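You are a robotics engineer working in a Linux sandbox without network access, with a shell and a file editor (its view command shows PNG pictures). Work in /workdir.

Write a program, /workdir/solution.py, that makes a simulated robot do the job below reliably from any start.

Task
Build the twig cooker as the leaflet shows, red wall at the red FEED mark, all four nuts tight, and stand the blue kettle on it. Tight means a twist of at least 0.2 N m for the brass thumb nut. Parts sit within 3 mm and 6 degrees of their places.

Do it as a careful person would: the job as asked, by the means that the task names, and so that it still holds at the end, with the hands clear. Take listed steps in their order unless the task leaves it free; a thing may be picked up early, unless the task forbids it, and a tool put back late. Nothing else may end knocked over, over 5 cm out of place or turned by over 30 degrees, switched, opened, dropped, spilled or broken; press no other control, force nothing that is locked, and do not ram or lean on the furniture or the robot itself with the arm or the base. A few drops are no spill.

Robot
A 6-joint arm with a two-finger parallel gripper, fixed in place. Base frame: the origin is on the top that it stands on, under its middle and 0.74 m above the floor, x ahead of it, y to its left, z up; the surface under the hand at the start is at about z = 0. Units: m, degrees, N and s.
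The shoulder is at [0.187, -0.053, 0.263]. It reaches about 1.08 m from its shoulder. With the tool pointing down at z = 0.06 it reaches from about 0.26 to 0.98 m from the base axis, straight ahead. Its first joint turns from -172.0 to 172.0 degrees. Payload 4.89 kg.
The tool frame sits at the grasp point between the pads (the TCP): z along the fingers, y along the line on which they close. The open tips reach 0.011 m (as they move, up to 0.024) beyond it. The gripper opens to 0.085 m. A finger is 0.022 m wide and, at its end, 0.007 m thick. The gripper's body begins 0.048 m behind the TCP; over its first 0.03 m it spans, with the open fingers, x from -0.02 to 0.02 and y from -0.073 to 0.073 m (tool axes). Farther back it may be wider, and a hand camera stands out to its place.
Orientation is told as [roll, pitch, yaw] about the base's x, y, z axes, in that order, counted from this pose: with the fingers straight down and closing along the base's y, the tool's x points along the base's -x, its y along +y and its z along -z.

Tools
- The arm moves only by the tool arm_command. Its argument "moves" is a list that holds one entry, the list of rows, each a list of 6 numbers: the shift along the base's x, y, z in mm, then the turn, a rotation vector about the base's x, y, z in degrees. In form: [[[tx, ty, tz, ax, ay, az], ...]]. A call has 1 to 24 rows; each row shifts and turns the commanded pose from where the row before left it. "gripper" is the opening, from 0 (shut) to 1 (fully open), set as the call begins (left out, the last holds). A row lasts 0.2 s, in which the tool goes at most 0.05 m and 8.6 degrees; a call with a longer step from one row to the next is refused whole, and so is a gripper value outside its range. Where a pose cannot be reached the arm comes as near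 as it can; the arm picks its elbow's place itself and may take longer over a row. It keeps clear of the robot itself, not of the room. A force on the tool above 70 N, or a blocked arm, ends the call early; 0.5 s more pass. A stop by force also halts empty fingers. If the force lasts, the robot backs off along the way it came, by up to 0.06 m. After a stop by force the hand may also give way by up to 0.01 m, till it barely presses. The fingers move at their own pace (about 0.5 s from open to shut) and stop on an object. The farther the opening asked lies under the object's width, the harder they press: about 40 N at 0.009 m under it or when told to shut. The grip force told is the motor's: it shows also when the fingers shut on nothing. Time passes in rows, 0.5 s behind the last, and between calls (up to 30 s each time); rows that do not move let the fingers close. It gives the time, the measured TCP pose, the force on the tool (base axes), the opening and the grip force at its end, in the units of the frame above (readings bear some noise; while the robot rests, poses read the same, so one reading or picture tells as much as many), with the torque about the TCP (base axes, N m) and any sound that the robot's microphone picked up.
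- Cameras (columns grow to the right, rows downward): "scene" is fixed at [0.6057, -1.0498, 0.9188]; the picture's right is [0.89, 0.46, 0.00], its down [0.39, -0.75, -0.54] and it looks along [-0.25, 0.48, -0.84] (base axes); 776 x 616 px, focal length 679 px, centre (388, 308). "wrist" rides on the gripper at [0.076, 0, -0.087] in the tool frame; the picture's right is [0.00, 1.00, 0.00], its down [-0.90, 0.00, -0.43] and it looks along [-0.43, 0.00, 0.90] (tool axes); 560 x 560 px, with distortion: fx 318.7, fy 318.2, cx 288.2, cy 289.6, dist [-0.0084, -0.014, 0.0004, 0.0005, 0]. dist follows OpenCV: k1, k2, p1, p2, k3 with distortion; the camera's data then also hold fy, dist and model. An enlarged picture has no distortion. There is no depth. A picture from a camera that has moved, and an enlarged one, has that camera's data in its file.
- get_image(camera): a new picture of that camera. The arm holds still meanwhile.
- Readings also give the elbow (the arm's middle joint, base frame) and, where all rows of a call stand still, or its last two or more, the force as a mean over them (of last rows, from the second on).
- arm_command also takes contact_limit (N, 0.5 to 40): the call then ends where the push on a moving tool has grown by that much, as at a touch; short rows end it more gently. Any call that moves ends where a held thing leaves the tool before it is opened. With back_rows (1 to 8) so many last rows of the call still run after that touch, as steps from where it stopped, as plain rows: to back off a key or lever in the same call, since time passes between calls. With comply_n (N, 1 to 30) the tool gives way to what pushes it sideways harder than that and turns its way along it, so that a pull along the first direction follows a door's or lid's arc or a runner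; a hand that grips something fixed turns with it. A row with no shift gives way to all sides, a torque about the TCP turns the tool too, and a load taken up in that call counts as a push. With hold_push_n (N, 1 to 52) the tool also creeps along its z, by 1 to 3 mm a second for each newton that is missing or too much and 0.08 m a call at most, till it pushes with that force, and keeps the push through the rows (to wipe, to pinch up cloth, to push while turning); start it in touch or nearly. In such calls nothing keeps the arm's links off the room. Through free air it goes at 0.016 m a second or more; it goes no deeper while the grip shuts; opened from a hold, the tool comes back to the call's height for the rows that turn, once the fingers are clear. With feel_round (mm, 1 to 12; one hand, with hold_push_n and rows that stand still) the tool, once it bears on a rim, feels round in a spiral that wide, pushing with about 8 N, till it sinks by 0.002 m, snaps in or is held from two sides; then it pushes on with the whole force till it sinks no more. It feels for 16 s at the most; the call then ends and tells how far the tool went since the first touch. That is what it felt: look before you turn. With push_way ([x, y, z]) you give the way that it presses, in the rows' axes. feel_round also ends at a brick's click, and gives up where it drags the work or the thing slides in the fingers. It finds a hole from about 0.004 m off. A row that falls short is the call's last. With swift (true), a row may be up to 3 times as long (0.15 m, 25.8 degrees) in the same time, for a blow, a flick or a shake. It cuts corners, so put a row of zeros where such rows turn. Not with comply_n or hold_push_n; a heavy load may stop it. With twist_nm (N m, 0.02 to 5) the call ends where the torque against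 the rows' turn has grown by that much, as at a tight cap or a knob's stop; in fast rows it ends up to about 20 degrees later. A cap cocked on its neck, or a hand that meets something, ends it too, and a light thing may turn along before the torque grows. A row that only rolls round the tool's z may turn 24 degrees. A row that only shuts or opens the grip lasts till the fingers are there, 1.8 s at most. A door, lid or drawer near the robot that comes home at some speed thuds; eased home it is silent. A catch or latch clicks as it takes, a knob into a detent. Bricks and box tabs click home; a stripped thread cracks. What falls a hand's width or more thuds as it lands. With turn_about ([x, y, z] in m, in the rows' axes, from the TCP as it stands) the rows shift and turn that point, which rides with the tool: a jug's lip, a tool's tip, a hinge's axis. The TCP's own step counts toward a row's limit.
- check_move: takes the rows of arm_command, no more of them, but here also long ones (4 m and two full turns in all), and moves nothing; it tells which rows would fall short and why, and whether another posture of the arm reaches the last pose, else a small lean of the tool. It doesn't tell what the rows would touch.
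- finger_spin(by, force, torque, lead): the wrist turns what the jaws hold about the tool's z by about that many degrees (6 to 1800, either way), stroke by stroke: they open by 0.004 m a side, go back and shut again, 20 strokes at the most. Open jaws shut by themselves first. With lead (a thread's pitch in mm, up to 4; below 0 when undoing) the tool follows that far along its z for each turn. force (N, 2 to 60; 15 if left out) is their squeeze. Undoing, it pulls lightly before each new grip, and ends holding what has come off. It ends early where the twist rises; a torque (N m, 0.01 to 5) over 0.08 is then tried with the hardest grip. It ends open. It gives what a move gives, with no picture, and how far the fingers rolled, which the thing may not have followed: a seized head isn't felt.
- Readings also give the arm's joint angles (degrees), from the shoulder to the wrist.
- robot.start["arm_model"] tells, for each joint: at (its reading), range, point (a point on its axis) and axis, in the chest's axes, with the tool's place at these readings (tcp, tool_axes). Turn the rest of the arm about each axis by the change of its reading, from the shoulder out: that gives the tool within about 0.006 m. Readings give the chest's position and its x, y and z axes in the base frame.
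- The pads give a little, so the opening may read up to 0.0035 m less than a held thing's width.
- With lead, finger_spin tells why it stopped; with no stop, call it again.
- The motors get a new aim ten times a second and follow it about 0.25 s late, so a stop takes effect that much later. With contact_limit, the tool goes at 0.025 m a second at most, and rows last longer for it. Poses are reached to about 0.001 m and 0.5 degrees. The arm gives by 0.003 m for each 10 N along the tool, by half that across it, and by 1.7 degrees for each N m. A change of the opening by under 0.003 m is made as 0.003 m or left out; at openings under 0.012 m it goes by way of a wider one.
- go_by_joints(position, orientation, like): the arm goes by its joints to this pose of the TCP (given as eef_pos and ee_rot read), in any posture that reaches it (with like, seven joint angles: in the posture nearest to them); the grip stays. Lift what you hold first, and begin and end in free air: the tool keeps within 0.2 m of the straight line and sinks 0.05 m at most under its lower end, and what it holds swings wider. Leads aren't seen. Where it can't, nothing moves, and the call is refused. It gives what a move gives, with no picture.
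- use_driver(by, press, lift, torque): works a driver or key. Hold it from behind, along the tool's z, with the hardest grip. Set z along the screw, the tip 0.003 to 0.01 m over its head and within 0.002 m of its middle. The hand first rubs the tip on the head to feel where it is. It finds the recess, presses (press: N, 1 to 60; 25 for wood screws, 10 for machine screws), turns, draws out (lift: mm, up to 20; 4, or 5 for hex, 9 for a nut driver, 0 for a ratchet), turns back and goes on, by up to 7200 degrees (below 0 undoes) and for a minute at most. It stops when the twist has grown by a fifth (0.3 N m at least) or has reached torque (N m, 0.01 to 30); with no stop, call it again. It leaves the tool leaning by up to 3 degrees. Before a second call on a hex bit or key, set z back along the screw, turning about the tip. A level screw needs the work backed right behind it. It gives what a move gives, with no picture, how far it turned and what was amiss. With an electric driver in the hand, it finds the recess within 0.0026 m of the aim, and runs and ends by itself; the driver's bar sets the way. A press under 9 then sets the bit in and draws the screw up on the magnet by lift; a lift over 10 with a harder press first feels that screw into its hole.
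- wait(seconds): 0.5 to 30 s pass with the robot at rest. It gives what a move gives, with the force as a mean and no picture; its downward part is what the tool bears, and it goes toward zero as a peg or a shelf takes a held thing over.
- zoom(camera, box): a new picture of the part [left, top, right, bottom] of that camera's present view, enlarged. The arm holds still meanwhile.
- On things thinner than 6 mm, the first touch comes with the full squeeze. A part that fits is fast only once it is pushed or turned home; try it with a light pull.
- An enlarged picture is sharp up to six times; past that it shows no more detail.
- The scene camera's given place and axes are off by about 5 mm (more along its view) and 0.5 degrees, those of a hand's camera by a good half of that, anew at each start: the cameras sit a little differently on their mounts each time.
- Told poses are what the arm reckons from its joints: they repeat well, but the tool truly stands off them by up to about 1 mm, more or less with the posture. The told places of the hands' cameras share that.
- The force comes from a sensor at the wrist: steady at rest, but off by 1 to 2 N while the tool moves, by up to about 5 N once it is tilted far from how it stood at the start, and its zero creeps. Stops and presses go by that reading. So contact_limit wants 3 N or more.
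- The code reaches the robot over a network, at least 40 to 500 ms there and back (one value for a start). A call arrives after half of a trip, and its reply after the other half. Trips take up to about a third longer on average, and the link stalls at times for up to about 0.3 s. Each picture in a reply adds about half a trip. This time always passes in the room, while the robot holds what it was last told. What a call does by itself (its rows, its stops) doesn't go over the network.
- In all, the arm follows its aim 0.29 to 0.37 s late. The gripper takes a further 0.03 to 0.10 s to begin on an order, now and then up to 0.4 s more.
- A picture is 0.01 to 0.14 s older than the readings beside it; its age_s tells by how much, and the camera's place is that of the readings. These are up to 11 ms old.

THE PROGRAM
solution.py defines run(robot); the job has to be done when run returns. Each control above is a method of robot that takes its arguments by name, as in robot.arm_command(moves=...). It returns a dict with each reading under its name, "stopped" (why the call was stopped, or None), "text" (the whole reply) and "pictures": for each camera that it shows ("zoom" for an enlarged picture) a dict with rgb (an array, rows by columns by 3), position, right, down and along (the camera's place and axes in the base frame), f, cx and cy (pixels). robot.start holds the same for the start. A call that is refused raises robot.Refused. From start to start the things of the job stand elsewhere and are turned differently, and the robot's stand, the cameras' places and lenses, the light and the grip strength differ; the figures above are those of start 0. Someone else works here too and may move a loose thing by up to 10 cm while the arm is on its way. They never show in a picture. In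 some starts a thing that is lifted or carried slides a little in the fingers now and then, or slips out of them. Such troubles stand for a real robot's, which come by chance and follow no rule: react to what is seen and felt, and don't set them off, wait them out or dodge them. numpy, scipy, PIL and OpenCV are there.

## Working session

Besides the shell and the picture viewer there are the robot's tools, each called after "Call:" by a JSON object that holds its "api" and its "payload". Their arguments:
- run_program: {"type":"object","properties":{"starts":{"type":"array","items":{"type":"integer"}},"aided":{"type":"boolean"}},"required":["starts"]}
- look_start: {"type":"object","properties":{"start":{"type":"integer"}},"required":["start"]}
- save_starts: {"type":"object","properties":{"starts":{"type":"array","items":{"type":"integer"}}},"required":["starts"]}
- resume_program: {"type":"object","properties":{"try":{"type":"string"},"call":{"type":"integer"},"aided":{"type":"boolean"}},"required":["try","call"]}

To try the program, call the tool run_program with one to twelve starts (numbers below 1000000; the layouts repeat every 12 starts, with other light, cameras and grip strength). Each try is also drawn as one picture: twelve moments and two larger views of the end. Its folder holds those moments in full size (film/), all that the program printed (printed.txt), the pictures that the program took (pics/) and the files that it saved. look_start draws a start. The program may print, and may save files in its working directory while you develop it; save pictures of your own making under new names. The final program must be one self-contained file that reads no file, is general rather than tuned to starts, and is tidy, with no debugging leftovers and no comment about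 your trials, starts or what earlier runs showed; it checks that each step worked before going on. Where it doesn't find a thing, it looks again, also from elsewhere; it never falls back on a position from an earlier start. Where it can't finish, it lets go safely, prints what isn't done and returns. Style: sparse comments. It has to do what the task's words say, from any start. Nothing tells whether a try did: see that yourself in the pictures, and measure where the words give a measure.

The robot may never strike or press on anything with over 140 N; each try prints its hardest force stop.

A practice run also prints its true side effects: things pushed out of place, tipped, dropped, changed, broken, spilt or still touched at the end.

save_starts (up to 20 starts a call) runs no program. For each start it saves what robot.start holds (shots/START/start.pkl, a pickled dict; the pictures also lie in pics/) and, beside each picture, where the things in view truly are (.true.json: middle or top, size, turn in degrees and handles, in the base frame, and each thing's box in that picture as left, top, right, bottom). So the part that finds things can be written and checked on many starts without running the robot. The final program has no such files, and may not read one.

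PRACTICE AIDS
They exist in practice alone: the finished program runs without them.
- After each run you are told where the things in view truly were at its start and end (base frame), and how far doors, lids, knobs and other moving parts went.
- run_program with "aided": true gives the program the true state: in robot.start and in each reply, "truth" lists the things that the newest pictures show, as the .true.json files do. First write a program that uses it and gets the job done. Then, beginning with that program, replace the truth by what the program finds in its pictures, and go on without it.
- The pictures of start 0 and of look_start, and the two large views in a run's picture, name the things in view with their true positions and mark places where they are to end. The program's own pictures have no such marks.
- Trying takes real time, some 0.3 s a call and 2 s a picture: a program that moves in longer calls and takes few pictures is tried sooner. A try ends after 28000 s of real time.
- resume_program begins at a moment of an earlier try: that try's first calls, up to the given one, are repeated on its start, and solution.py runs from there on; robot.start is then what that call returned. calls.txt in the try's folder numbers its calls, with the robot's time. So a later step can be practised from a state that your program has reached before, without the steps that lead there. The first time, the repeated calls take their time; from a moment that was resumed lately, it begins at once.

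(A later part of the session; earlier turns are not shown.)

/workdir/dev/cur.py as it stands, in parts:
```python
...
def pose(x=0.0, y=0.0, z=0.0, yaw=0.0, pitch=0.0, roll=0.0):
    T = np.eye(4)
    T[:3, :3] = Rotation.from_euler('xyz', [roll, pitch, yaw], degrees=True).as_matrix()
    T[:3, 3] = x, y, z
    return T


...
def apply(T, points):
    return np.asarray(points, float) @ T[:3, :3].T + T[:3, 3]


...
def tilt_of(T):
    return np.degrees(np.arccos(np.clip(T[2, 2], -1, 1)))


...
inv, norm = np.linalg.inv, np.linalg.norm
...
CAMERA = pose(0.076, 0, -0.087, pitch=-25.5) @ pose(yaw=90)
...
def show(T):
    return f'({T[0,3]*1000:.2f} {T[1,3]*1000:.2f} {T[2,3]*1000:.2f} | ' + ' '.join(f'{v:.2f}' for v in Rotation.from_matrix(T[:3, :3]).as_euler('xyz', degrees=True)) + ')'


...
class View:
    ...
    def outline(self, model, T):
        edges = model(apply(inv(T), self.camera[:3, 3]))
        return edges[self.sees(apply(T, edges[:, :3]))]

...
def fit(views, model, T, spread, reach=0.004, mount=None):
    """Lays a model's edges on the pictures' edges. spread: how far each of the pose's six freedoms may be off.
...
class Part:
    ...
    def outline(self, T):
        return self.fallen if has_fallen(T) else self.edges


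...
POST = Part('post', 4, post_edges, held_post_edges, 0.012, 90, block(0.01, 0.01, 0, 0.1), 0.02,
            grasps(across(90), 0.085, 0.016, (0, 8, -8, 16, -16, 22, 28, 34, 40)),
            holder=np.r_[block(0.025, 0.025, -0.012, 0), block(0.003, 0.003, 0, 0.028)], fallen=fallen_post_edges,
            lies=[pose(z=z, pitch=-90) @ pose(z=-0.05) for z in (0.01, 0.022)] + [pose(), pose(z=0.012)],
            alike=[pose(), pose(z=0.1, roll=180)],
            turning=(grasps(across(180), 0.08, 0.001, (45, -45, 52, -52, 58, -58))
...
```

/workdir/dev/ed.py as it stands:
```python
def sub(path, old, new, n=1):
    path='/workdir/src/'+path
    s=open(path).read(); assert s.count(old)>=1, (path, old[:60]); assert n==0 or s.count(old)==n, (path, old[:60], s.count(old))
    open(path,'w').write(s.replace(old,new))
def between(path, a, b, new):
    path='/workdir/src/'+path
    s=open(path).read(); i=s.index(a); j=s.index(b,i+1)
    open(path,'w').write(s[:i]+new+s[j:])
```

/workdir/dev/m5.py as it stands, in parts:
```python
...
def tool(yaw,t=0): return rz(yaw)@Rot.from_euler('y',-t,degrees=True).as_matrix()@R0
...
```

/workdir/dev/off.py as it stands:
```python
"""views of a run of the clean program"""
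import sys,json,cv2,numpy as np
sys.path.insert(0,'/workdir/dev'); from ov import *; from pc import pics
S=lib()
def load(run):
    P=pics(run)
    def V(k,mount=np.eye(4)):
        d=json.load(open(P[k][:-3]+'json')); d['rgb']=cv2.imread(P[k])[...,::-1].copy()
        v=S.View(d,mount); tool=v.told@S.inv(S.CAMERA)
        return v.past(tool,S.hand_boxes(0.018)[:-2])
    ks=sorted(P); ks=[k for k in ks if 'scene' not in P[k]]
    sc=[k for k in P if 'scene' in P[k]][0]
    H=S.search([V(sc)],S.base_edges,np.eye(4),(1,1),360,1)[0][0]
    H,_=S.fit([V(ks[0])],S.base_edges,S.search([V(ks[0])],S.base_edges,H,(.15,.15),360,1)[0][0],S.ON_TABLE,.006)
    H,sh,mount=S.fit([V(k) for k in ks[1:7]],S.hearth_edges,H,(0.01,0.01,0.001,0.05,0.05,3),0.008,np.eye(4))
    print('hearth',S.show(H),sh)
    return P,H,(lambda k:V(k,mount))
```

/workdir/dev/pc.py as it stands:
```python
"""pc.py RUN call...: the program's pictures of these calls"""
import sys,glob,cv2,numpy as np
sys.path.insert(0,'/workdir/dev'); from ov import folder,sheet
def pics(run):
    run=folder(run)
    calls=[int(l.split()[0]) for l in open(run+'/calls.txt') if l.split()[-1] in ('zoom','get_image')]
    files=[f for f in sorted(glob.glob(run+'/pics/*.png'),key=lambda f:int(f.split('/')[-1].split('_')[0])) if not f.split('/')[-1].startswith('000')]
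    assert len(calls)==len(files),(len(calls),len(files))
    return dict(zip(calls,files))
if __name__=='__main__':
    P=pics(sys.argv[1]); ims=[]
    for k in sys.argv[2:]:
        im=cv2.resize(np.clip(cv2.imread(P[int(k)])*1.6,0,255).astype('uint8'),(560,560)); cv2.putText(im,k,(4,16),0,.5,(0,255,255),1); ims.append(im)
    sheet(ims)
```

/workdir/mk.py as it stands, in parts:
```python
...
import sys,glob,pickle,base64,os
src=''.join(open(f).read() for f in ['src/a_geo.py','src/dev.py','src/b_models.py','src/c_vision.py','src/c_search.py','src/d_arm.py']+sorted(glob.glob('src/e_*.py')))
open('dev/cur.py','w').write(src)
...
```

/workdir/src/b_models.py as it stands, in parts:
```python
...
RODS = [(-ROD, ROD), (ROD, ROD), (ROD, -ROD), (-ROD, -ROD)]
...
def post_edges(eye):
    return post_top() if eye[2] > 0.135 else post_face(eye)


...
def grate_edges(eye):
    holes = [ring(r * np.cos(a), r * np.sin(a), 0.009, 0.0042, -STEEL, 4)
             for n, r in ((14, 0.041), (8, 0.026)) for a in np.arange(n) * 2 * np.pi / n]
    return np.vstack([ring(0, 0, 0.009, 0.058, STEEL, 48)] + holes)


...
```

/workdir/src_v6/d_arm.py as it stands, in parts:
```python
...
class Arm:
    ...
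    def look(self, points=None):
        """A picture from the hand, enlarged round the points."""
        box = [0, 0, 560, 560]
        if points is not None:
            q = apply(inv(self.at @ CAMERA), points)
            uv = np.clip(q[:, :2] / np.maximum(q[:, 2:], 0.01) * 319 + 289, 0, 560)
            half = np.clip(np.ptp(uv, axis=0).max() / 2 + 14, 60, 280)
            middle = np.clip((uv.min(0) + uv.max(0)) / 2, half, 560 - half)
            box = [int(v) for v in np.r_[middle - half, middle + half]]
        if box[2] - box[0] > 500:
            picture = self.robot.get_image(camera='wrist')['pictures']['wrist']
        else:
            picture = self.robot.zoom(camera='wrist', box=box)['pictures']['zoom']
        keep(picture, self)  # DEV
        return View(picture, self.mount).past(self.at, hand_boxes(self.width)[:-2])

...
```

```bash
cd /workdir && python - <<'E'
import sys; sys.path.insert(0,'dev')
from ed import sub
sub('d_arm.py',"q = apply(inv(self.at @ CAMERA), points)","q = apply(inv(self.at @ CAMERA @ self.mount), points)")
E
python mk.py; cat dev/ov.py; cat > /tmp/c.py <<'E'
import sys; sys.path.insert(0,'/workdir/dev')
from off import *
P,H,V=load('030_start408')
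print('mount',S.show(S.inv(V(161).told)@V(161).camera))
T=S.pose(.353,-.955,.012,62)
for k,sp in ((161,S.ON_TABLE),(163,S.ON_TABLE),(165,(0.002, 0.002, 0.0005, 0.01, 0.01, 1))):
    v=V(k); T,sh=S.fit([v],S.post_edges,T,sp,1.3*sp[0]); print(k,S.show(T),sh,len(v.outline(S.post_edges,T)))
T=S.pose(.377,-.911,.012,62)
for k,sp in ((133,S.ON_TABLE),(135,S.ON_TABLE),(137,(0.002, 0.002, 0.0005, 0.01, 0.01, 1))):
    v=V(k); T,sh=S.fit([v],S.post_edges,T,sp,1.3*sp[0]); print(k,S.show(T),sh,len(v.outline(S.post_edges,T)))
T=S.pose(.292,-.922,.012,62)
for k,sp in ((104,S.ON_TABLE),(106,S.ON_TABLE),(108,(0.002, 0.002, 0.0005, 0.01, 0.01, 1))):
    v=V(k); T,sh=S.fit([v],S.post_edges,T,sp,1.3*sp[0]); print(k,S.show(T),sh,len(v.outline(S.post_edges,T)))
E
python /tmp/c.py; for s in 415 417 419; do awk '$NF=="zoom"||$NF=="get_image"{printf "%s%s ",$1,substr($NF,1,1)}' runs/030_start$s/calls.txt | cut -c1-620; echo; done
```

```text
import sys,glob,pickle,importlib.util,numpy as np,cv2
def lib(path='/workdir/dev/cur.py'):
    sp=importlib.util.spec_from_file_location('s',path); m=importlib.util.module_from_spec(sp); sys.modules['s']=m; sp.loader.exec_module(m); return m
def folder(run):
    return (glob.glob(f'/workdir/runs/{run}') or glob.glob(f'/workdir/runs/{run}*'))[0]
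def shots(run):
    run=folder(run)
    D=pickle.load(open(run+'/shots.pkl','rb'))
    if 'jpg' not in D[0]:
        for d,f in zip(D,[f for f in sorted(glob.glob(run+'/pics/*.png')) if not f.split('/')[-1].startswith('000')]): d['file']=f
    return D
def view(S,d,mount=None):
    rgb=cv2.imdecode(d['jpg'],1) if 'jpg' in d else cv2.imread(d['file'])[...,::-1].copy()
    return S.View(dict(d['picture'],rgb=rgb),d['mount'] if mount is None else mount).past(d['tool'],S.hand_boxes(d['width'])[:-2])
def draw(S,v,fits,gain=1.3,sc=1,text=''):
    im=cv2.resize(np.clip(v.rgb*gain,0,255).astype(np.uint8),None,fx=sc,fy=sc,interpolation=cv2.INTER_CUBIC)
    for model,T in fits:
        E=v.outline(model,T)
        if not len(E): continue
        E=S.turned(E,T)
        for a,b in zip(v.project(E[:,:3]-E[:,3:6]*.2),v.project(E[:,:3]+E[:,3:6]*.2)):
            cv2.line(im,tuple(map(int,(a+.5)*sc*16-8)),tuple(map(int,(b+.5)*sc*16-8)),(0,255,0),1,cv2.LINE_AA,4)
    cv2.putText(im,text,(4,16),0,.5,(255,255,0),1,cv2.LINE_AA)
    return im[...,::-1]
def sheet(ims,out='/workdir/v/a.png',cols=3):
    h=max(i.shape[0] for i in ims); w=max(i.shape[1] for i in ims)
    ims=[np.pad(i,((0,h-i.shape[0]),(0,w-i.shape[1]),(0,0))) for i in ims]
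    cols=min(cols,len(ims))
    while len(ims)%cols: ims.append(ims[0]*0)
    cv2.imwrite(out,np.vstack([np.hstack(ims[i:i+cols]) for i in range(0,len(ims),cols)]))
if __name__=='__main__':
    S=lib(); ims=[]; args=[a for a in sys.argv[1:] if a!='-n']; n=sum(a.isdigit() and not a.startswith('0') or a=='0' for a in args[1:])
    for k in args:
        if '_' in k or (len(k)==3 and k[0]=='0'): D=shots(k); continue
        d=D[int(k)]; v=view(S,d)
        f=[(getattr(S,m if m.endswith('_edges') else m+'_edges'),T) for m,T,_ in d['fits'] if hasattr(S,m+'_edges') or hasattr(S,m)]
        ims.append(draw(S,v,[] if '-n' in sys.argv else f,text=k+' '+' '.join(f'{m} {s if s is None else round(s,2)}' for m,_,s in d['fits']),sc=1 if n<=6 else .75))
    sheet(ims,cols=3 if len(ims)<=6 else 4)
hearth (267.05 -517.26 0.39 | -0.11 -0.03 85.16) 0.9528857479387515
mount (-2.65 -1.08 8.44 | 0.05 -0.15 0.47)
161 (353.31 -956.01 11.72 | -0.00 -0.00 61.49) 1.0 24
163 (353.84 -955.44 12.21 | -0.00 -0.00 63.49) 0.921875 64
165 (353.80 -955.76 11.95 | -0.00 -0.00 64.08) 0.9056603773584906 50
133 (377.15 -911.85 11.89 | -0.00 -0.00 61.45) 1.0 24
135 (376.85 -912.03 11.63 | -0.00 -0.00 61.92) 0.9444444444444444 18
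137 (377.02 -912.26 12.05 | -0.00 -0.00 61.59) 0.9649122807017544 57
104 (291.70 -922.80 11.81 | 0.00 -0.00 61.43) 1.0 24
106 (291.50 -922.91 11.81 | 0.00 0.00 61.30) 0.9444444444444444 18
108 (291.45 -923.05 12.04 | 0.00 -0.00 61.42) 1.0 12
2g 5g 7z 9z 11z 13g 15z 17z 20g 22g 24g 26g 28z 30z 32z 35z 39z 40g 43z 50z 52z 54z 56z 59z 63z 64g 73z 80z 82z 84z 86z 89z 93z 94g 101z 108z 110z 112z 114z 117z 121z 122g 124z 131z 133z 136z 138z 141z 145z 146g 150z 155z 157z 159z 162z 165z 167z 170z 174z 175g 181z 186z 188z 191z 193z 196z 200z 201g 203z 208z 210z 212z 214z 217z 221z 222g 231z 239z 241z 243z 245z 248z 252z 253g 256z 263z 265z 267z 269z 272z 276z 277g 280z 287z 289z 291z 293z 296z 300z 301g 310z 318z 320z 323z 325g 328g 332g 333g 342g 348z 350z 353z 355z 358z 362z 363g 364z 373z 375z 380z 384z 387z 390z 393z 396z 399z 402z 409z 412z 414z 417z 421

2g 5g 7z 9z 11z 13g 15z 17z 20g 22g 24g 26g 28z 30z 32z 35z 38z 39g 48z 55z 57z 59z 61z 64z 67z 68g 77z 84z 86z 88z 90z 93z 96z 97g 106z 113z 115z 117z 119z 122z 125z 126g 130z 137z 139z 142z 144z 147z 151z 152g 155z 160z 162z 165z 167z 170z 174z 175g 178z 183z 185z 187z 189z 192z 196z 197g 202z 210z 212z 214z 216z 219z 223z 224g 227z 235z 238g 240g 242g 244g 247g 249g 251g 254g 257z 259z 261z 265g 267g 269g 271g 273z 275z 277z 280z 284z 285g 288z 296z 298z 300z 302z 305z 309z 310g 312z 320z 322z 325z 327g 330g 334g 335g 338g 344z 346z 349z 351z 354z 357z 358g 359z 364z 369z 373z 376z 379z 382z 385z 388z 391z 398

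10g 13g 15z 17z 19z 21z 23z 25z 28g 30g 32g 34g 36z 38z 40z 43z 47z 48g 51z 58z 60z 62z 64z 67z 70z 71g 73z 80z 82z 84z 86z 89z 92z 93g 102z 109z 111z 113z 115z 118z 121z 122g 131z 138z 140z 143z 145z 148z 152z 153g 159z 164z 166z 169z 171z 174z 178z 179g 181z 186z 188z 190z 192z 195z 199z 200g 204z 212z 214z 216z 218z 221z 225z 226g 235z 243z 247z 249z 251z 254g 256g 258g 260g 263z 265z 267z 270g 272g 274g 276g 279z 281z 283z 286g 288g 290g 292g 294z 298z 300z 302z 305g 307g 309g 311g 313z 315z 317z 320z 324z 325g 327z 335z 337z 339z 341z 344z 348z 349g 353z 361z 363z 366z 368g 371g 375g 376g 383g 389z 391z 394z
```

```bash
cd /workdir && sed -i 's/return post_top() if eye\[2\] > 0.135 else post_face(eye)/return post_top() if eye[2] > 0.12 else post_face(eye)/' src/b_models.py && python mk.py && python dev/pc.py 030_start415 138 145 150 155 157 159 162 167 174 181 186 208
```

```text
(no output)
```

View /workdir/v/a.png

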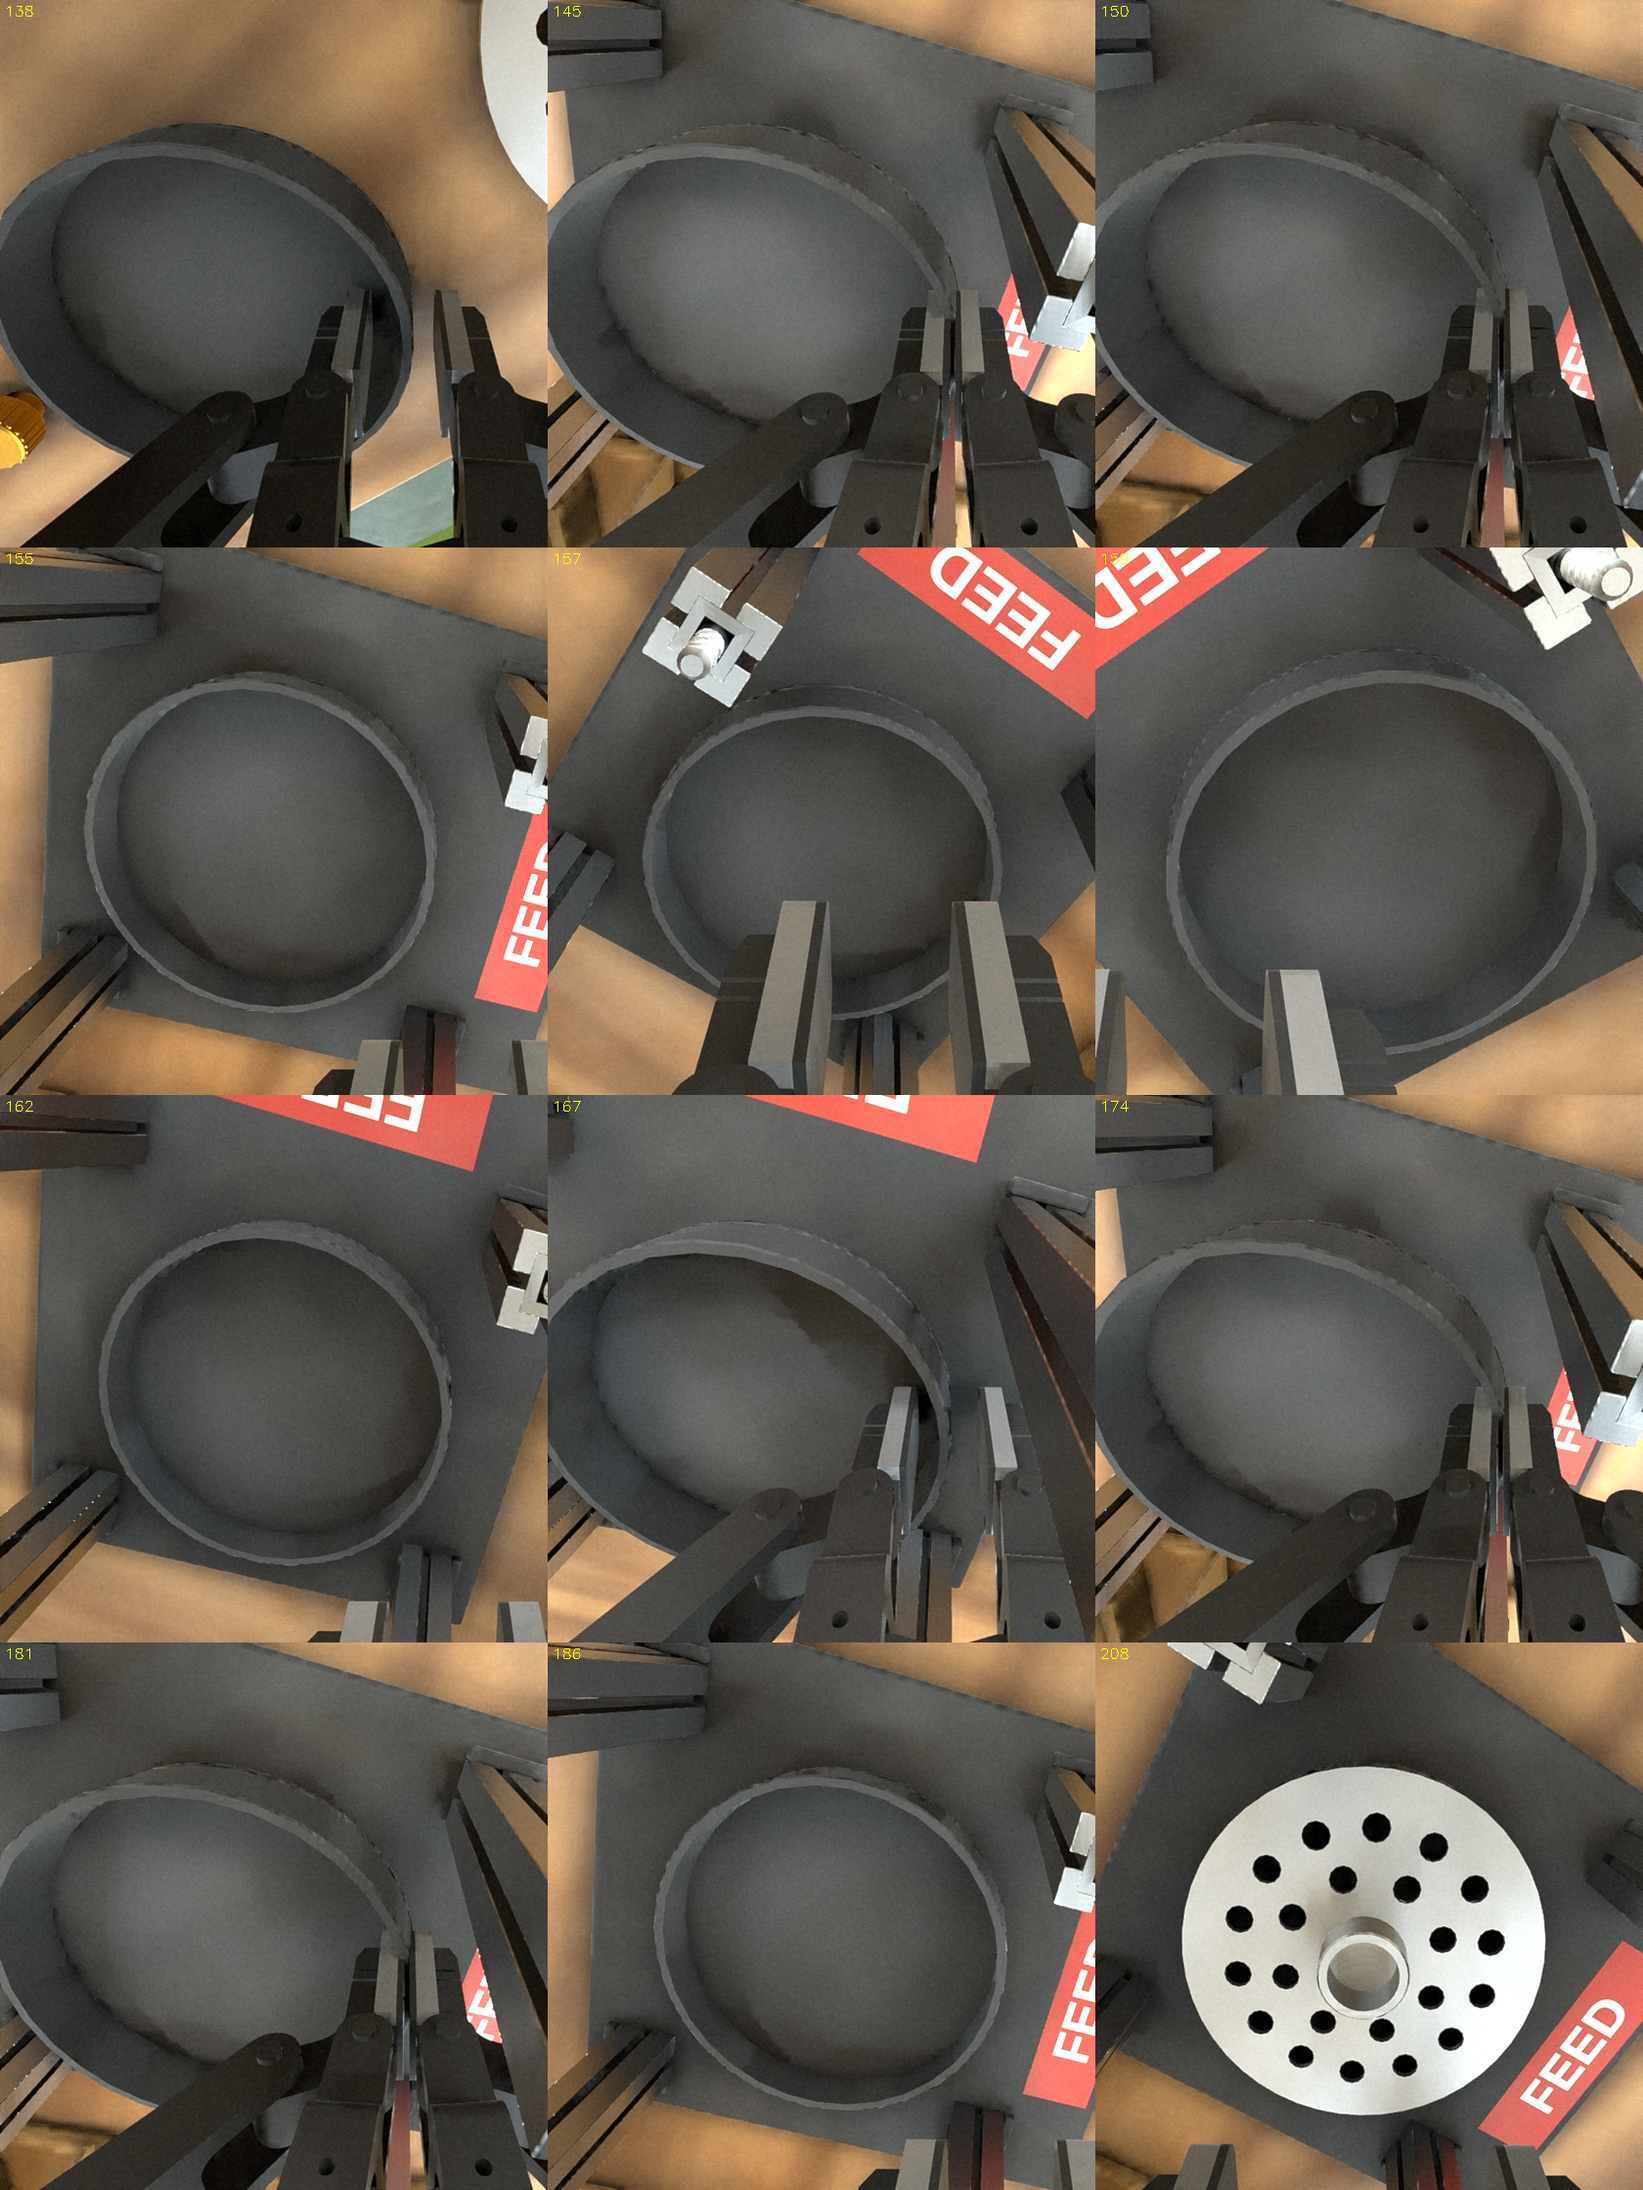

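```bash
cd /workdir && cat > /tmp/c.py <<'E'
import sys; sys.path.insert(0,'/workdir/dev')
from off import *
P,H,V=load('030_start415')
print('mount',S.show(S.inv(V(146).told)@V(146).camera))
def past(v):
    for x,y in S.RODS: v=v.past(H@S.pose(x,y,S.FLOOR),S.POST.boxes)
    return v
for k in (40,64,94,122,146,175,201,222,253,277,301):
    v=past(V(k)) if k>130 else V(k)
    T,sh=S.fit([v],S.hearth_edges,H,(0.0015,0.0015,0.0002,0.01,0.01,0.5),0.003); print('hearth',k,S.show(S.inv(H)@T),round(sh,2),len(v.outline(S.hearth_edges,T)))
place=H@S.pose(z=S.FLOOR)
for ks in ([155],[157],[159],[155,157,159],[162],[165],[167],[186]):
    T,sh=S.fit([past(V(k)) for k in ks],S.pan_rim_edges,place,S.IN_PLACE); print(ks,S.show(S.inv(place)@T),round(sh,2))
    T,sh=S.fit([past(V(k)) for k in ks],S.pan_rim_edges,T,S.IN_PLACE); print('    ',S.show(S.inv(place)@T),round(sh,2))
place=H@S.pose(z=S.FLOOR+.018)
T,sh=S.fit([past(V(208))],S.grate_edges,place,S.IN_PLACE); print(S.show(S.inv(place)@T),round(sh,2))
E
python /tmp/c.py; for r in runs/02[49]_*; do echo -n "${r#runs/} "; awk '/CHECKPOINT 4$/{f=1} /CHECKPOINT 6$/{f=0} f' $r/log.txt | grep -E "bottom|placed" | sed -E 's/.*(bottom|placed) \((\S+ \S+ \S+).*\)( TRUE \[[^]]*\])?.*/\1 \2 \3;/' | tr -s ' ' | tr '\n' ' '; echo; done
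```

```text
hearth (311.63 -535.89 -0.29 | 0.05 -0.15 96.69) 0.9501779359430605
mount (0.11 -2.49 -2.88 | -0.03 -0.12 -0.18)
hearth 40 (0.10 0.14 0.08 | -0.00 0.00 0.06) 0.98 113
hearth 64 (0.28 -0.34 0.14 | -0.00 0.00 -0.03) 0.77 153
hearth 94 (0.28 0.13 0.02 | 0.00 0.00 -0.00) 0.75 153
hearth 122 (-0.05 0.29 -0.09 | 0.00 -0.00 0.12) 0.96 83
hearth 146 (-0.18 0.38 0.05 | -0.00 -0.00 -0.03) 0.55 38
hearth 175 (-0.34 0.27 -0.03 | -0.00 -0.00 -0.01) 0.56 39
hearth 201 (-0.01 -0.09 -0.29 | -0.00 -0.00 -0.03) 0.66 91
hearth 222 (0.14 0.17 0.11 | -0.00 -0.00 -0.01) 0.84 141
hearth 253 (0.11 0.10 0.06 | 0.00 -0.00 -0.11) 0.86 142
hearth 277 (0.44 0.02 -0.09 | 0.00 -0.00 -0.13) 0.79 142
hearth 301 (0.15 -0.09 0.02 | -0.00 -0.00 0.02) 0.73 143
[155] (-1.08 4.17 -1.27 | -0.08 -0.04 0.00) 0.29
     (-1.69 6.78 -0.57 | -0.06 -0.04 0.00) 0.94
[157] (0.25 2.71 0.14 | 0.04 0.12 0.00) 0.2
     (-1.61 6.67 -0.76 | 0.12 0.08 0.00) 0.93
[159] (-1.66 6.35 -0.49 | 0.03 -0.02 0.00) 0.92
     (-1.66 6.43 -0.59 | 0.10 -0.03 0.00) 0.92
[155, 157, 159] (-1.71 6.74 -0.89 | 0.27 0.00 -0.00) 0.92
     (-1.72 6.77 -0.93 | 0.31 0.02 -0.00) 0.92
[162] (-1.50 6.65 -0.35 | -0.03 0.01 0.00) 0.92
     (-1.49 6.69 -0.40 | 0.02 0.01 0.00) 0.92
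[165] (-1.64 4.25 0.39 | 0.49 0.18 -0.03) 0.41
     (-1.67 6.53 -0.41 | 0.21 0.11 -0.03) 0.96
[167] (-0.91 4.34 0.52 | 0.22 0.51 0.01) 0.49
     (-1.54 6.69 -0.30 | 0.10 0.12 0.01) 0.93
[186] (-0.31 -0.71 -0.61 | -0.04 -0.02 0.00) 0.93
     (-0.31 -0.72 -0.61 | -0.05 -0.02 0.00) 0.93
(0.07 -0.30 -0.48 | -0.02 -0.05 -0.36) 0.99
024_start204 bottom 0.27 0.31 10.45 ; placed 0.36 0.08 -0.73 TRUE [0.8 0.1 0.8]; bottom -0.38 0.85 29.52 ; placed -0.09 0.47 -0.62 TRUE [ 0.2 -0.3 1.1]; 
024_start205 bottom 0.05 -0.88 9.28 ; placed 0.67 -0.75 -0.65 TRUE [0. 0.8 0.1]; bottom 0.47 -0.03 29.42 ; placed 0.36 0.10 -0.73 TRUE [-0.4 0.7 0.5]; 
024_start206 bottom 0.43 -0.81 8.67 ; placed 1.36 0.95 -0.08 TRUE [-0.4 -0.1 0. ]; bottom -0.32 0.01 29.43 ; placed -0.03 -0.37 -0.40 TRUE [-0.2 -0. 0.8]; 
024_start207 bottom 0.60 -0.54 9.13 ; placed 1.22 1.31 -0.40 TRUE [ 0.1 -0.2 0.4]; bottom 0.09 0.17 29.86 ; placed -0.02 0.42 -0.20 TRUE [0.4 0.1 0.7]; 
024_start208 bottom 0.39 -0.11 11.17 ; placed 0.66 -0.21 -0.50 TRUE [-0.6 1.1 -0.9]; bottom 0.07 0.13 29.69 ; placed -0.22 0.25 -0.62 TRUE [ 0.1 0.8 -0.3]; 
024_start209 bottom 1.07 -0.38 10.12 ; placed 0.05 -1.11 -0.26 TRUE [ 0.1 0.9 -0.3]; bottom -0.51 -0.47 29.62 ; placed -0.66 -0.79 -0.28 TRUE [0.9 0.6 0.2]; 
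024_start210 bottom -0.38 -0.31 11.53 ; placed 0.15 -0.45 -0.39 TRUE [ 0.8 -1.4 0.3]; bottom -0.45 0.26 29.74 ; placed -0.40 -0.12 -0.56 TRUE [ 0.7 -1.5 1. ]; 
024_start211 bottom -0.18 -0.29 10.86 ; placed 0.58 -0.87 -0.54 TRUE [ 0.3 -0.6 0.2]; bottom -0.52 -0.52 30.06 ; placed -0.07 -0.30 0.01 TRUE [ 0.1 -0.7 0.3]; 
024_start212 bottom -0.03 -1.15 10.33 ; placed 0.87 -0.96 -0.54 TRUE [0.8 0.6 0.2]; bottom -0.66 0.25 35.02 ; bottom -0.49 1.10 27.64 ; placed 0.13 1.46 -0.44 TRUE [0.5 0.1 0.6]; 
024_start213 bottom 0.31 -0.59 8.92 ; placed 0.01 1.37 -0.30 TRUE [-0.6 -0.9 0.6]; bottom 0.55 -0.35 29.47 ; placed 0.39 -0.37 -0.61 TRUE [-0.1 -1.4 1.3]; 
024_start214 bottom -0.01 0.22 11.36 ; placed -0.50 -0.09 -0.45 TRUE [-0.5 0.5 -0.1]; bottom 1.18 -0.13 29.51 ; placed 0.81 0.03 -0.47 TRUE [-0.7 0.1 0.6]; 
024_start215 bottom -0.07 0.07 9.68 ; placed -0.35 0.79 -0.32 TRUE [-0.7 -0.3 -0.1]; bottom -0.29 0.23 29.81 ; placed -0.08 0.40 -0.67 TRUE [-0. -0.4 0.6]; 
029_start312 bottom -0.30 0.12 11.44 ; placed -0.19 -0.66 -0.60 TRUE [-0.6 0.2 0.2]; bottom 0.55 -0.11 30.09 ; placed 0.17 -0.27 -0.09 TRUE [-0.5 0.9 0. ]; 
029_start314 bottom -0.42 -0.37 11.10 ; placed -0.26 -0.37 -0.43 TRUE [ 0.3 0.7 -0.2]; bottom 0.00 0.17 29.58 ; placed 0.19 -0.13 -0.33 TRUE [0.7 0.5 0.3]; 
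029_start316 bottom -0.00 -0.19 10.14 ; placed 0.25 -0.32 -0.77 TRUE [-0.2 0.9 0.2]; bottom -0.57 -0.12 29.69 ; placed -0.54 -0.19 -0.27 TRUE [0.1 0.4 0.3]; 
029_start317 bottom -0.28 -0.39 11.40 ; placed -0.56 -0.73 -0.38 TRUE [0.2 0.3 0.5]; bottom 1.45 -0.07 29.74 ; placed 1.12 -0.36 -0.25 TRUE [0.5 0.2 0.8]; 
029_start319 bottom -0.26 -0.04 10.07 ; placed 0.41 -0.73 -0.83 TRUE [0.9 0.6 0.3]; bottom -0.89 -0.18 29.64 ; placed -0.59 0.21 -0.24 TRUE [0.9 0.3 0.3]; 
029_start321 bottom 0.11 -0.33 11.96 ; placed 0.58 -0.55 -0.31 TRUE [ 1. -0.7 -1.1]; bottom -0.02 0.25 29.33 ; placed -0.08 0.02 -0.42 TRUE [ 0.8 -0.4 -0.6]; 
```

```bash
cd /workdir && cat > /tmp/c.py <<'E'
import sys; sys.path.insert(0,'/workdir/dev')
from off import *
P,H,V=load('030_start415')
G=H@S.pose(z=S.FLOOR+.018); C=H
for k in sorted(P):
    if k<208: continue
    v=V(k)
    if k<340:
        T,sh=S.fit([v],S.grate_edges,G,S.IN_PLACE); n=len(v.outline(S.grate_edges,T))
        if sh>0.4 and n>40: print(k,'grate',S.show(S.inv(H)@T),round(sh,2),n); G=T
    else:
        T,sh=S.fit([v],S.closed_edges,C,(0.0015,0.0015,0.0002,0.01,0.01,0.5),0.003); n=len(v.outline(S.closed_edges,T))
        if sh>0.5 and n>60:
            C=T; s=''
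            eye=S.apply(S.inv(C),v.camera[:3,3])
            def thru(e):
                E=S.grate_edges(e)[48:]; p=E[:,:3]+(0,0,.03); 
                ok=np.ones(len(E),bool)
                for z in (.112,.131):
                    q=p+(eye-p)*((z-p[:,2])/(eye[2]-p[:,2]))[:,None]; ok&=S.norm(q[:,:2],axis=1)<.038
                return E[ok]
            if len(v.outline(thru,G))>16:
                T,sh2=S.fit([v],thru,G,(0.0015,0.0015,0.0002,0.01,0.01,1)); s=f'grate {S.show(S.inv(H)@T)} {sh2:.2f}'
                if sh2>.6: G=T
            print(k,'hearth',S.show(S.inv(H)@C),round(sh,2),n,s)
E
python /tmp/c.py
```

```text
hearth (311.63 -535.89 -0.29 | 0.05 -0.15 96.69) 0.9501779359430605
208 grate (0.07 -0.30 29.52 | -0.02 -0.05 -0.36) 0.99 136
221 grate (0.00 -0.27 29.88 | -0.04 -0.04 -0.33) 1.0 136
222 grate (0.18 -0.09 30.13 | -0.07 -0.01 -0.32) 1.0 136
231 grate (0.22 -0.23 29.93 | -0.09 -0.01 -0.27) 1.0 136
239 grate (0.21 -0.45 29.99 | -0.13 -0.14 -0.47) 0.99 96
252 grate (0.17 -0.17 29.86 | -0.12 -0.08 -0.40) 1.0 136
253 grate (0.19 -0.12 29.87 | -0.09 -0.09 -0.33) 1.0 136
256 grate (0.24 -0.25 29.75 | -0.06 -0.06 -0.35) 1.0 136
263 grate (0.01 -0.36 29.44 | -0.01 -0.05 -0.27) 0.97 96
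276 grate (0.46 -0.15 29.74 | -0.04 -0.05 -0.31) 1.0 136
277 grate (0.49 -0.17 29.83 | -0.06 -0.02 -0.35) 1.0 136
280 grate (0.10 -0.19 29.64 | -0.03 0.03 -0.35) 0.99 136
287 grate (0.06 -0.63 29.11 | -0.07 0.05 -0.28) 0.97 101
300 grate (0.20 -0.31 30.02 | -0.08 0.06 -0.29) 0.99 136
301 grate (0.15 -0.38 30.00 | -0.08 0.04 -0.32) 1.0 136
310 grate (0.06 -0.28 29.85 | -0.08 -0.02 -0.33) 1.0 136
318 grate (0.18 -0.15 29.57 | -0.03 -0.04 -0.23) 0.96 98
348 hearth (-0.52 -0.66 -0.02 | 0.00 -0.00 0.07) 0.9 100 grate (-0.13 -0.28 29.55 | -0.03 -0.04 -0.12) 0.78
535 hearth (2.08 -0.29 -0.07 | -0.00 0.00 0.06) 0.81 97 grate (-1.32 -0.15 29.53 | -0.03 -0.04 -0.35) 0.91
586 hearth (2.11 -0.26 -0.09 | -0.00 0.00 0.25) 0.79 82 grate (-1.89 0.49 29.52 | -0.03 -0.04 -0.71) 0.54
587 hearth (2.12 -0.29 -0.12 | -0.00 0.00 0.20) 0.7 96 grate (-1.80 0.51 29.51 | -0.03 -0.04 -0.60) 0.81
589 hearth (2.25 -0.29 -0.18 | -0.00 0.00 0.26) 0.85 74 grate (-1.78 0.45 29.49 | -0.03 -0.04 -0.73) 0.52
595 hearth (2.32 -0.38 -0.14 | -0.00 0.00 0.31) 0.93 67 grate (-1.65 0.23 29.51 | -0.03 -0.04 -0.75) 0.48
608 hearth (2.13 -0.52 -0.23 | -0.00 -0.00 0.25) 0.87 99 grate (-1.79 0.31 29.50 | -0.03 -0.04 -0.34) 0.75
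609 hearth (2.09 -0.20 -0.15 | 0.00 0.00 0.19) 0.84 114 grate (-1.83 0.13 29.49 | -0.03 -0.04 -0.61) 0.78
611 hearth (2.34 -0.47 -0.39 | 0.00 -0.00 0.27) 0.77 88 grate (-1.33 0.13 29.47 | -0.03 -0.04 -0.61) 0.76
617 hearth (2.17 -0.32 -0.17 | 0.00 -0.00 0.27) 0.8 85 grate (-1.79 0.51 29.45 | -0.03 -0.04 -0.33) 0.66
```

```bash
cd /workdir && cat > /tmp/c.py <<'E'
import sys; sys.path.insert(0,'/workdir/dev')
from off import *
P,H,V=load('030_start415')
t={int(l.split()[0]):float(l.split()[1]) for l in open('runs/030_start415/calls.txt')}
for k in sorted(P):
    if not 348<=k<=590: continue
    v=V(k); tool=S.inv(H)@v.told@S.inv(S.CAMERA)
    i=np.argmin([S.norm(tool[:2,3]-r) for r in S.RODS])
    if S.norm(tool[:2,3]-S.RODS[i])>.02: print(k,end=' '); continue
    N=H@S.pose(*S.RODS[i],min(tool[2,3]-.029,.15) if tool[2,3]<.2 else .12)
    T,sh=S.fit([v],S.nut_edges,N,(0.003,0.003,0.003,.01,.01,.01))
    print(k,t[k],'rod',i,(((S.inv(H)@T)[:3,3]-(*S.RODS[i],0))*1000).round(1),round(sh,2),'tool',((tool[:3,3]-(*S.RODS[i],0))*1000).round(1),round(S.tilt_of(tool@S.DOWN),1))
E
python /tmp/c.py
```

```text
hearth (311.63 -535.89 -0.29 | 0.05 -0.15 96.69) 0.9501779359430605
348 350 353 355 358 362 730.2 rod 0 [ -0.3   1.2 147.4] 0.16 tool [ -4.1   4.3 188.5] 14.1
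363 731.0 rod 0 [ -2.    1.5 148.3] 0.17 tool [ -4.1   4.3 188.6] 14.1
364 731.4 rod 0 [ -0.2   0.6 147. ] 0.16 tool [ -4.1   4.3 188.6] 14.1
373 745.4 rod 0 [ -0.1   0.2 133.7] 1.0 tool [ -2.7   5.  164.1] 13.8
375 749.4 rod 0 [ -0.1  -0.3 126.4] 1.0 tool [ -2.7   4.3 156.8] 13.8
380 758.0 rod 0 [  0.4  -0.4 119.6] 1.0 tool [ -1.7   3.9 210. ] 13.8
384 763.7 rod 0 [  0.7  -0.3 119.7] 1.0 tool [ -1.   -0.5 148.2] 0.1
387 772.9 rod 0 [  0.8  -0.1 118.7] 1.0 tool [ -0.7   0.1 146.8] 0.7
390 782.2 rod 0 [  0.7  -0.3 117.7] 1.0 tool [ -0.7  -0.2 145.3] 0.6
393 791.5 rod 0 [  0.8  -0.4 116.8] 1.0 tool [ -0.5   0.1 144.7] 0.9
396 800.9 rod 0 [  0.8  -0.3 115.9] 1.0 tool [ -0.4  -0.4 143.5] 1.0
399 810.1 rod 0 [  0.6  -0.2 115. ] 1.0 tool [ -0.5  -0.3 142.9] 1.1
402 819.2 rod 0 [  0.9   0.1 114.2] 1.0 tool [ -0.3   0.1 142. ] 1.1
409 412 414 417 421 858.9 rod 1 [  1.9   0.7 148.8] 0.16 tool [  4.2   3.1 189.9] 13.9
422 859.6 rod 1 [  2.2   0.3 149. ] 0.37 tool [  4.2   3.1 189.9] 13.9
423 860.0 rod 1 [  1.6   0.7 149. ] 0.21 tool [  4.2   3.1 189.9] 13.9
427 865.4 rod 1 [  1.4   0.  133.4] 1.0 tool [  6.3   2.6 164. ] 13.9
429 869.6 rod 1 [  0.5  -0.2 126. ] 1.0 tool [  5.3   2.3 156.5] 13.9
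434 878.3 rod 1 [  0.8  -0.6 119.5] 1.0 tool [  5.4   1.8 210.5] 14.2
438 884.7 rod 1 [  2.   -0.4 119.3] 1.0 tool [  0.   -0.4 147.9] 0.2
441 893.9 rod 1 [  2.   -0.4 118.4] 1.0 tool [  0.1  -0.1 146.2] 0.4
444 903.0 rod 1 [  2.   -0.6 117.6] 1.0 tool [  0.5  -0.2 145.2] 0.3
447 912.2 rod 1 [  2.   -0.7 116.7] 1.0 tool [  0.9  -0.4 145. ] 0.3
450 921.4 rod 1 [  2.   -0.4 115.7] 1.0 tool [  0.7  -0.2 143.5] 0.5
453 930.6 rod 1 [  2.   -0.6 114.8] 1.0 tool [  0.9  -0.6 142.1] 0.2
456 941.7 rod 1 [  2.   -0.7 113.9] 1.0 tool [  0.4   0.2 141.8] 0.4
463 466 468 471 475 982.6 rod 2 [  0.8  -0.4 158.4] 1.0 tool [  1.9  -0.6 188.6] 0.3
476 983.3 rod 2 [ -1.4  -0.4 155.9] 1.0 tool [  1.9  -0.6 188.6] 0.3
477 983.7 rod 2 [  0.7  -0.4 158.3] 1.0 tool [  1.9  -0.6 188.6] 0.3
486 997.6 rod 2 [  1.2   0.2 135.1] 1.0 tool [  1.9   0.1 164.8] 0.3
488 1002.3 rod 2 [  0.4   0.2 125.9] 1.0 tool [  1.2   0.  155.7] 0.3
493 1010.3 rod 2 [  0.3   0.1 119.6] 0.96 tool [  1.2  -0.1 209.2] 0.4
497 1017.6 rod 2 [  1.8  -0.3 119.3] 1.0 tool [ -0.9  -0.  148. ] 0.5
500 1027.0 rod 2 [  1.9  -0.  118.5] 1.0 tool [  0.5  -0.1 146.8] 0.7
503 1036.3 rod 2 [  1.8  -0.1 117.4] 1.0 tool [  0.7   0.1 145.2] 1.1
506 1045.6 rod 2 [  1.9  -0.3 116.5] 1.0 tool [  0.5  -0.3 145. ] 1.0
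509 1054.8 rod 2 [  1.8  -0.2 115.5] 1.0 tool [  0.4   0.  143. ] 0.9
512 1064.5 rod 2 [  1.8  -0.1 114.4] 1.0 tool [  0.   -0.1 142.4] 1.1
515 1073.7 rod 2 [  2.1  -0.1 114.1] 1.0 tool [  0.2   0.1 140.9] 1.5
522 525 527 530 534 1111.7 rod 3 [  2.2  -3.9 148.8] 0.1 tool [  2.1  -0.2 188.9] 0.3
535 1112.5 rod 3 [ -1.6  -0.  155.8] 1.0 tool [  2.1  -0.2 189. ] 0.3
536 1112.8 rod 3 [  2.4  -3.3 148.6] 0.15 tool [  2.1  -0.2 189. ] 0.3
543 1123.3 rod 3 [  1.7   0.8 133.8] 1.0 tool [  2.5   0.7 163.6] 0.3
547 1131.6 rod 3 [  0.7   0.4 119. ] 1.0 tool [  2.8   0.8 209.7] 0.3
551 1138.9 rod 3 [  1.8   0.2 119.6] 1.0 tool [ -0.3   0.3 148. ] 0.6
554 1148.1 rod 3 [  1.7   0.4 118.9] 1.0 tool [ -0.3   0.3 146.7] 1.0
557 1157.3 rod 3 [  1.9   0.4 117.9] 1.0 tool [  0.1   0.4 145.8] 0.6
560 1166.5 rod 3 [  1.9   0.  116.9] 1.0 tool [  0.6  -0.  145.1] 0.6
563 1175.7 rod 3 [  1.9   0.4 116.1] 1.0 tool [  0.6   0.5 143.6] 0.4
566 1184.9 rod 3 [  2.    0.3 115. ] 1.0 tool [  0.7   0.6 142.6] 0.7
569 1194.2 rod 3 [  1.7   0.2 114.6] 1.0 tool [  0.3   0.2 142.3] 0.7
576 578 580 583 586 587 589 
```

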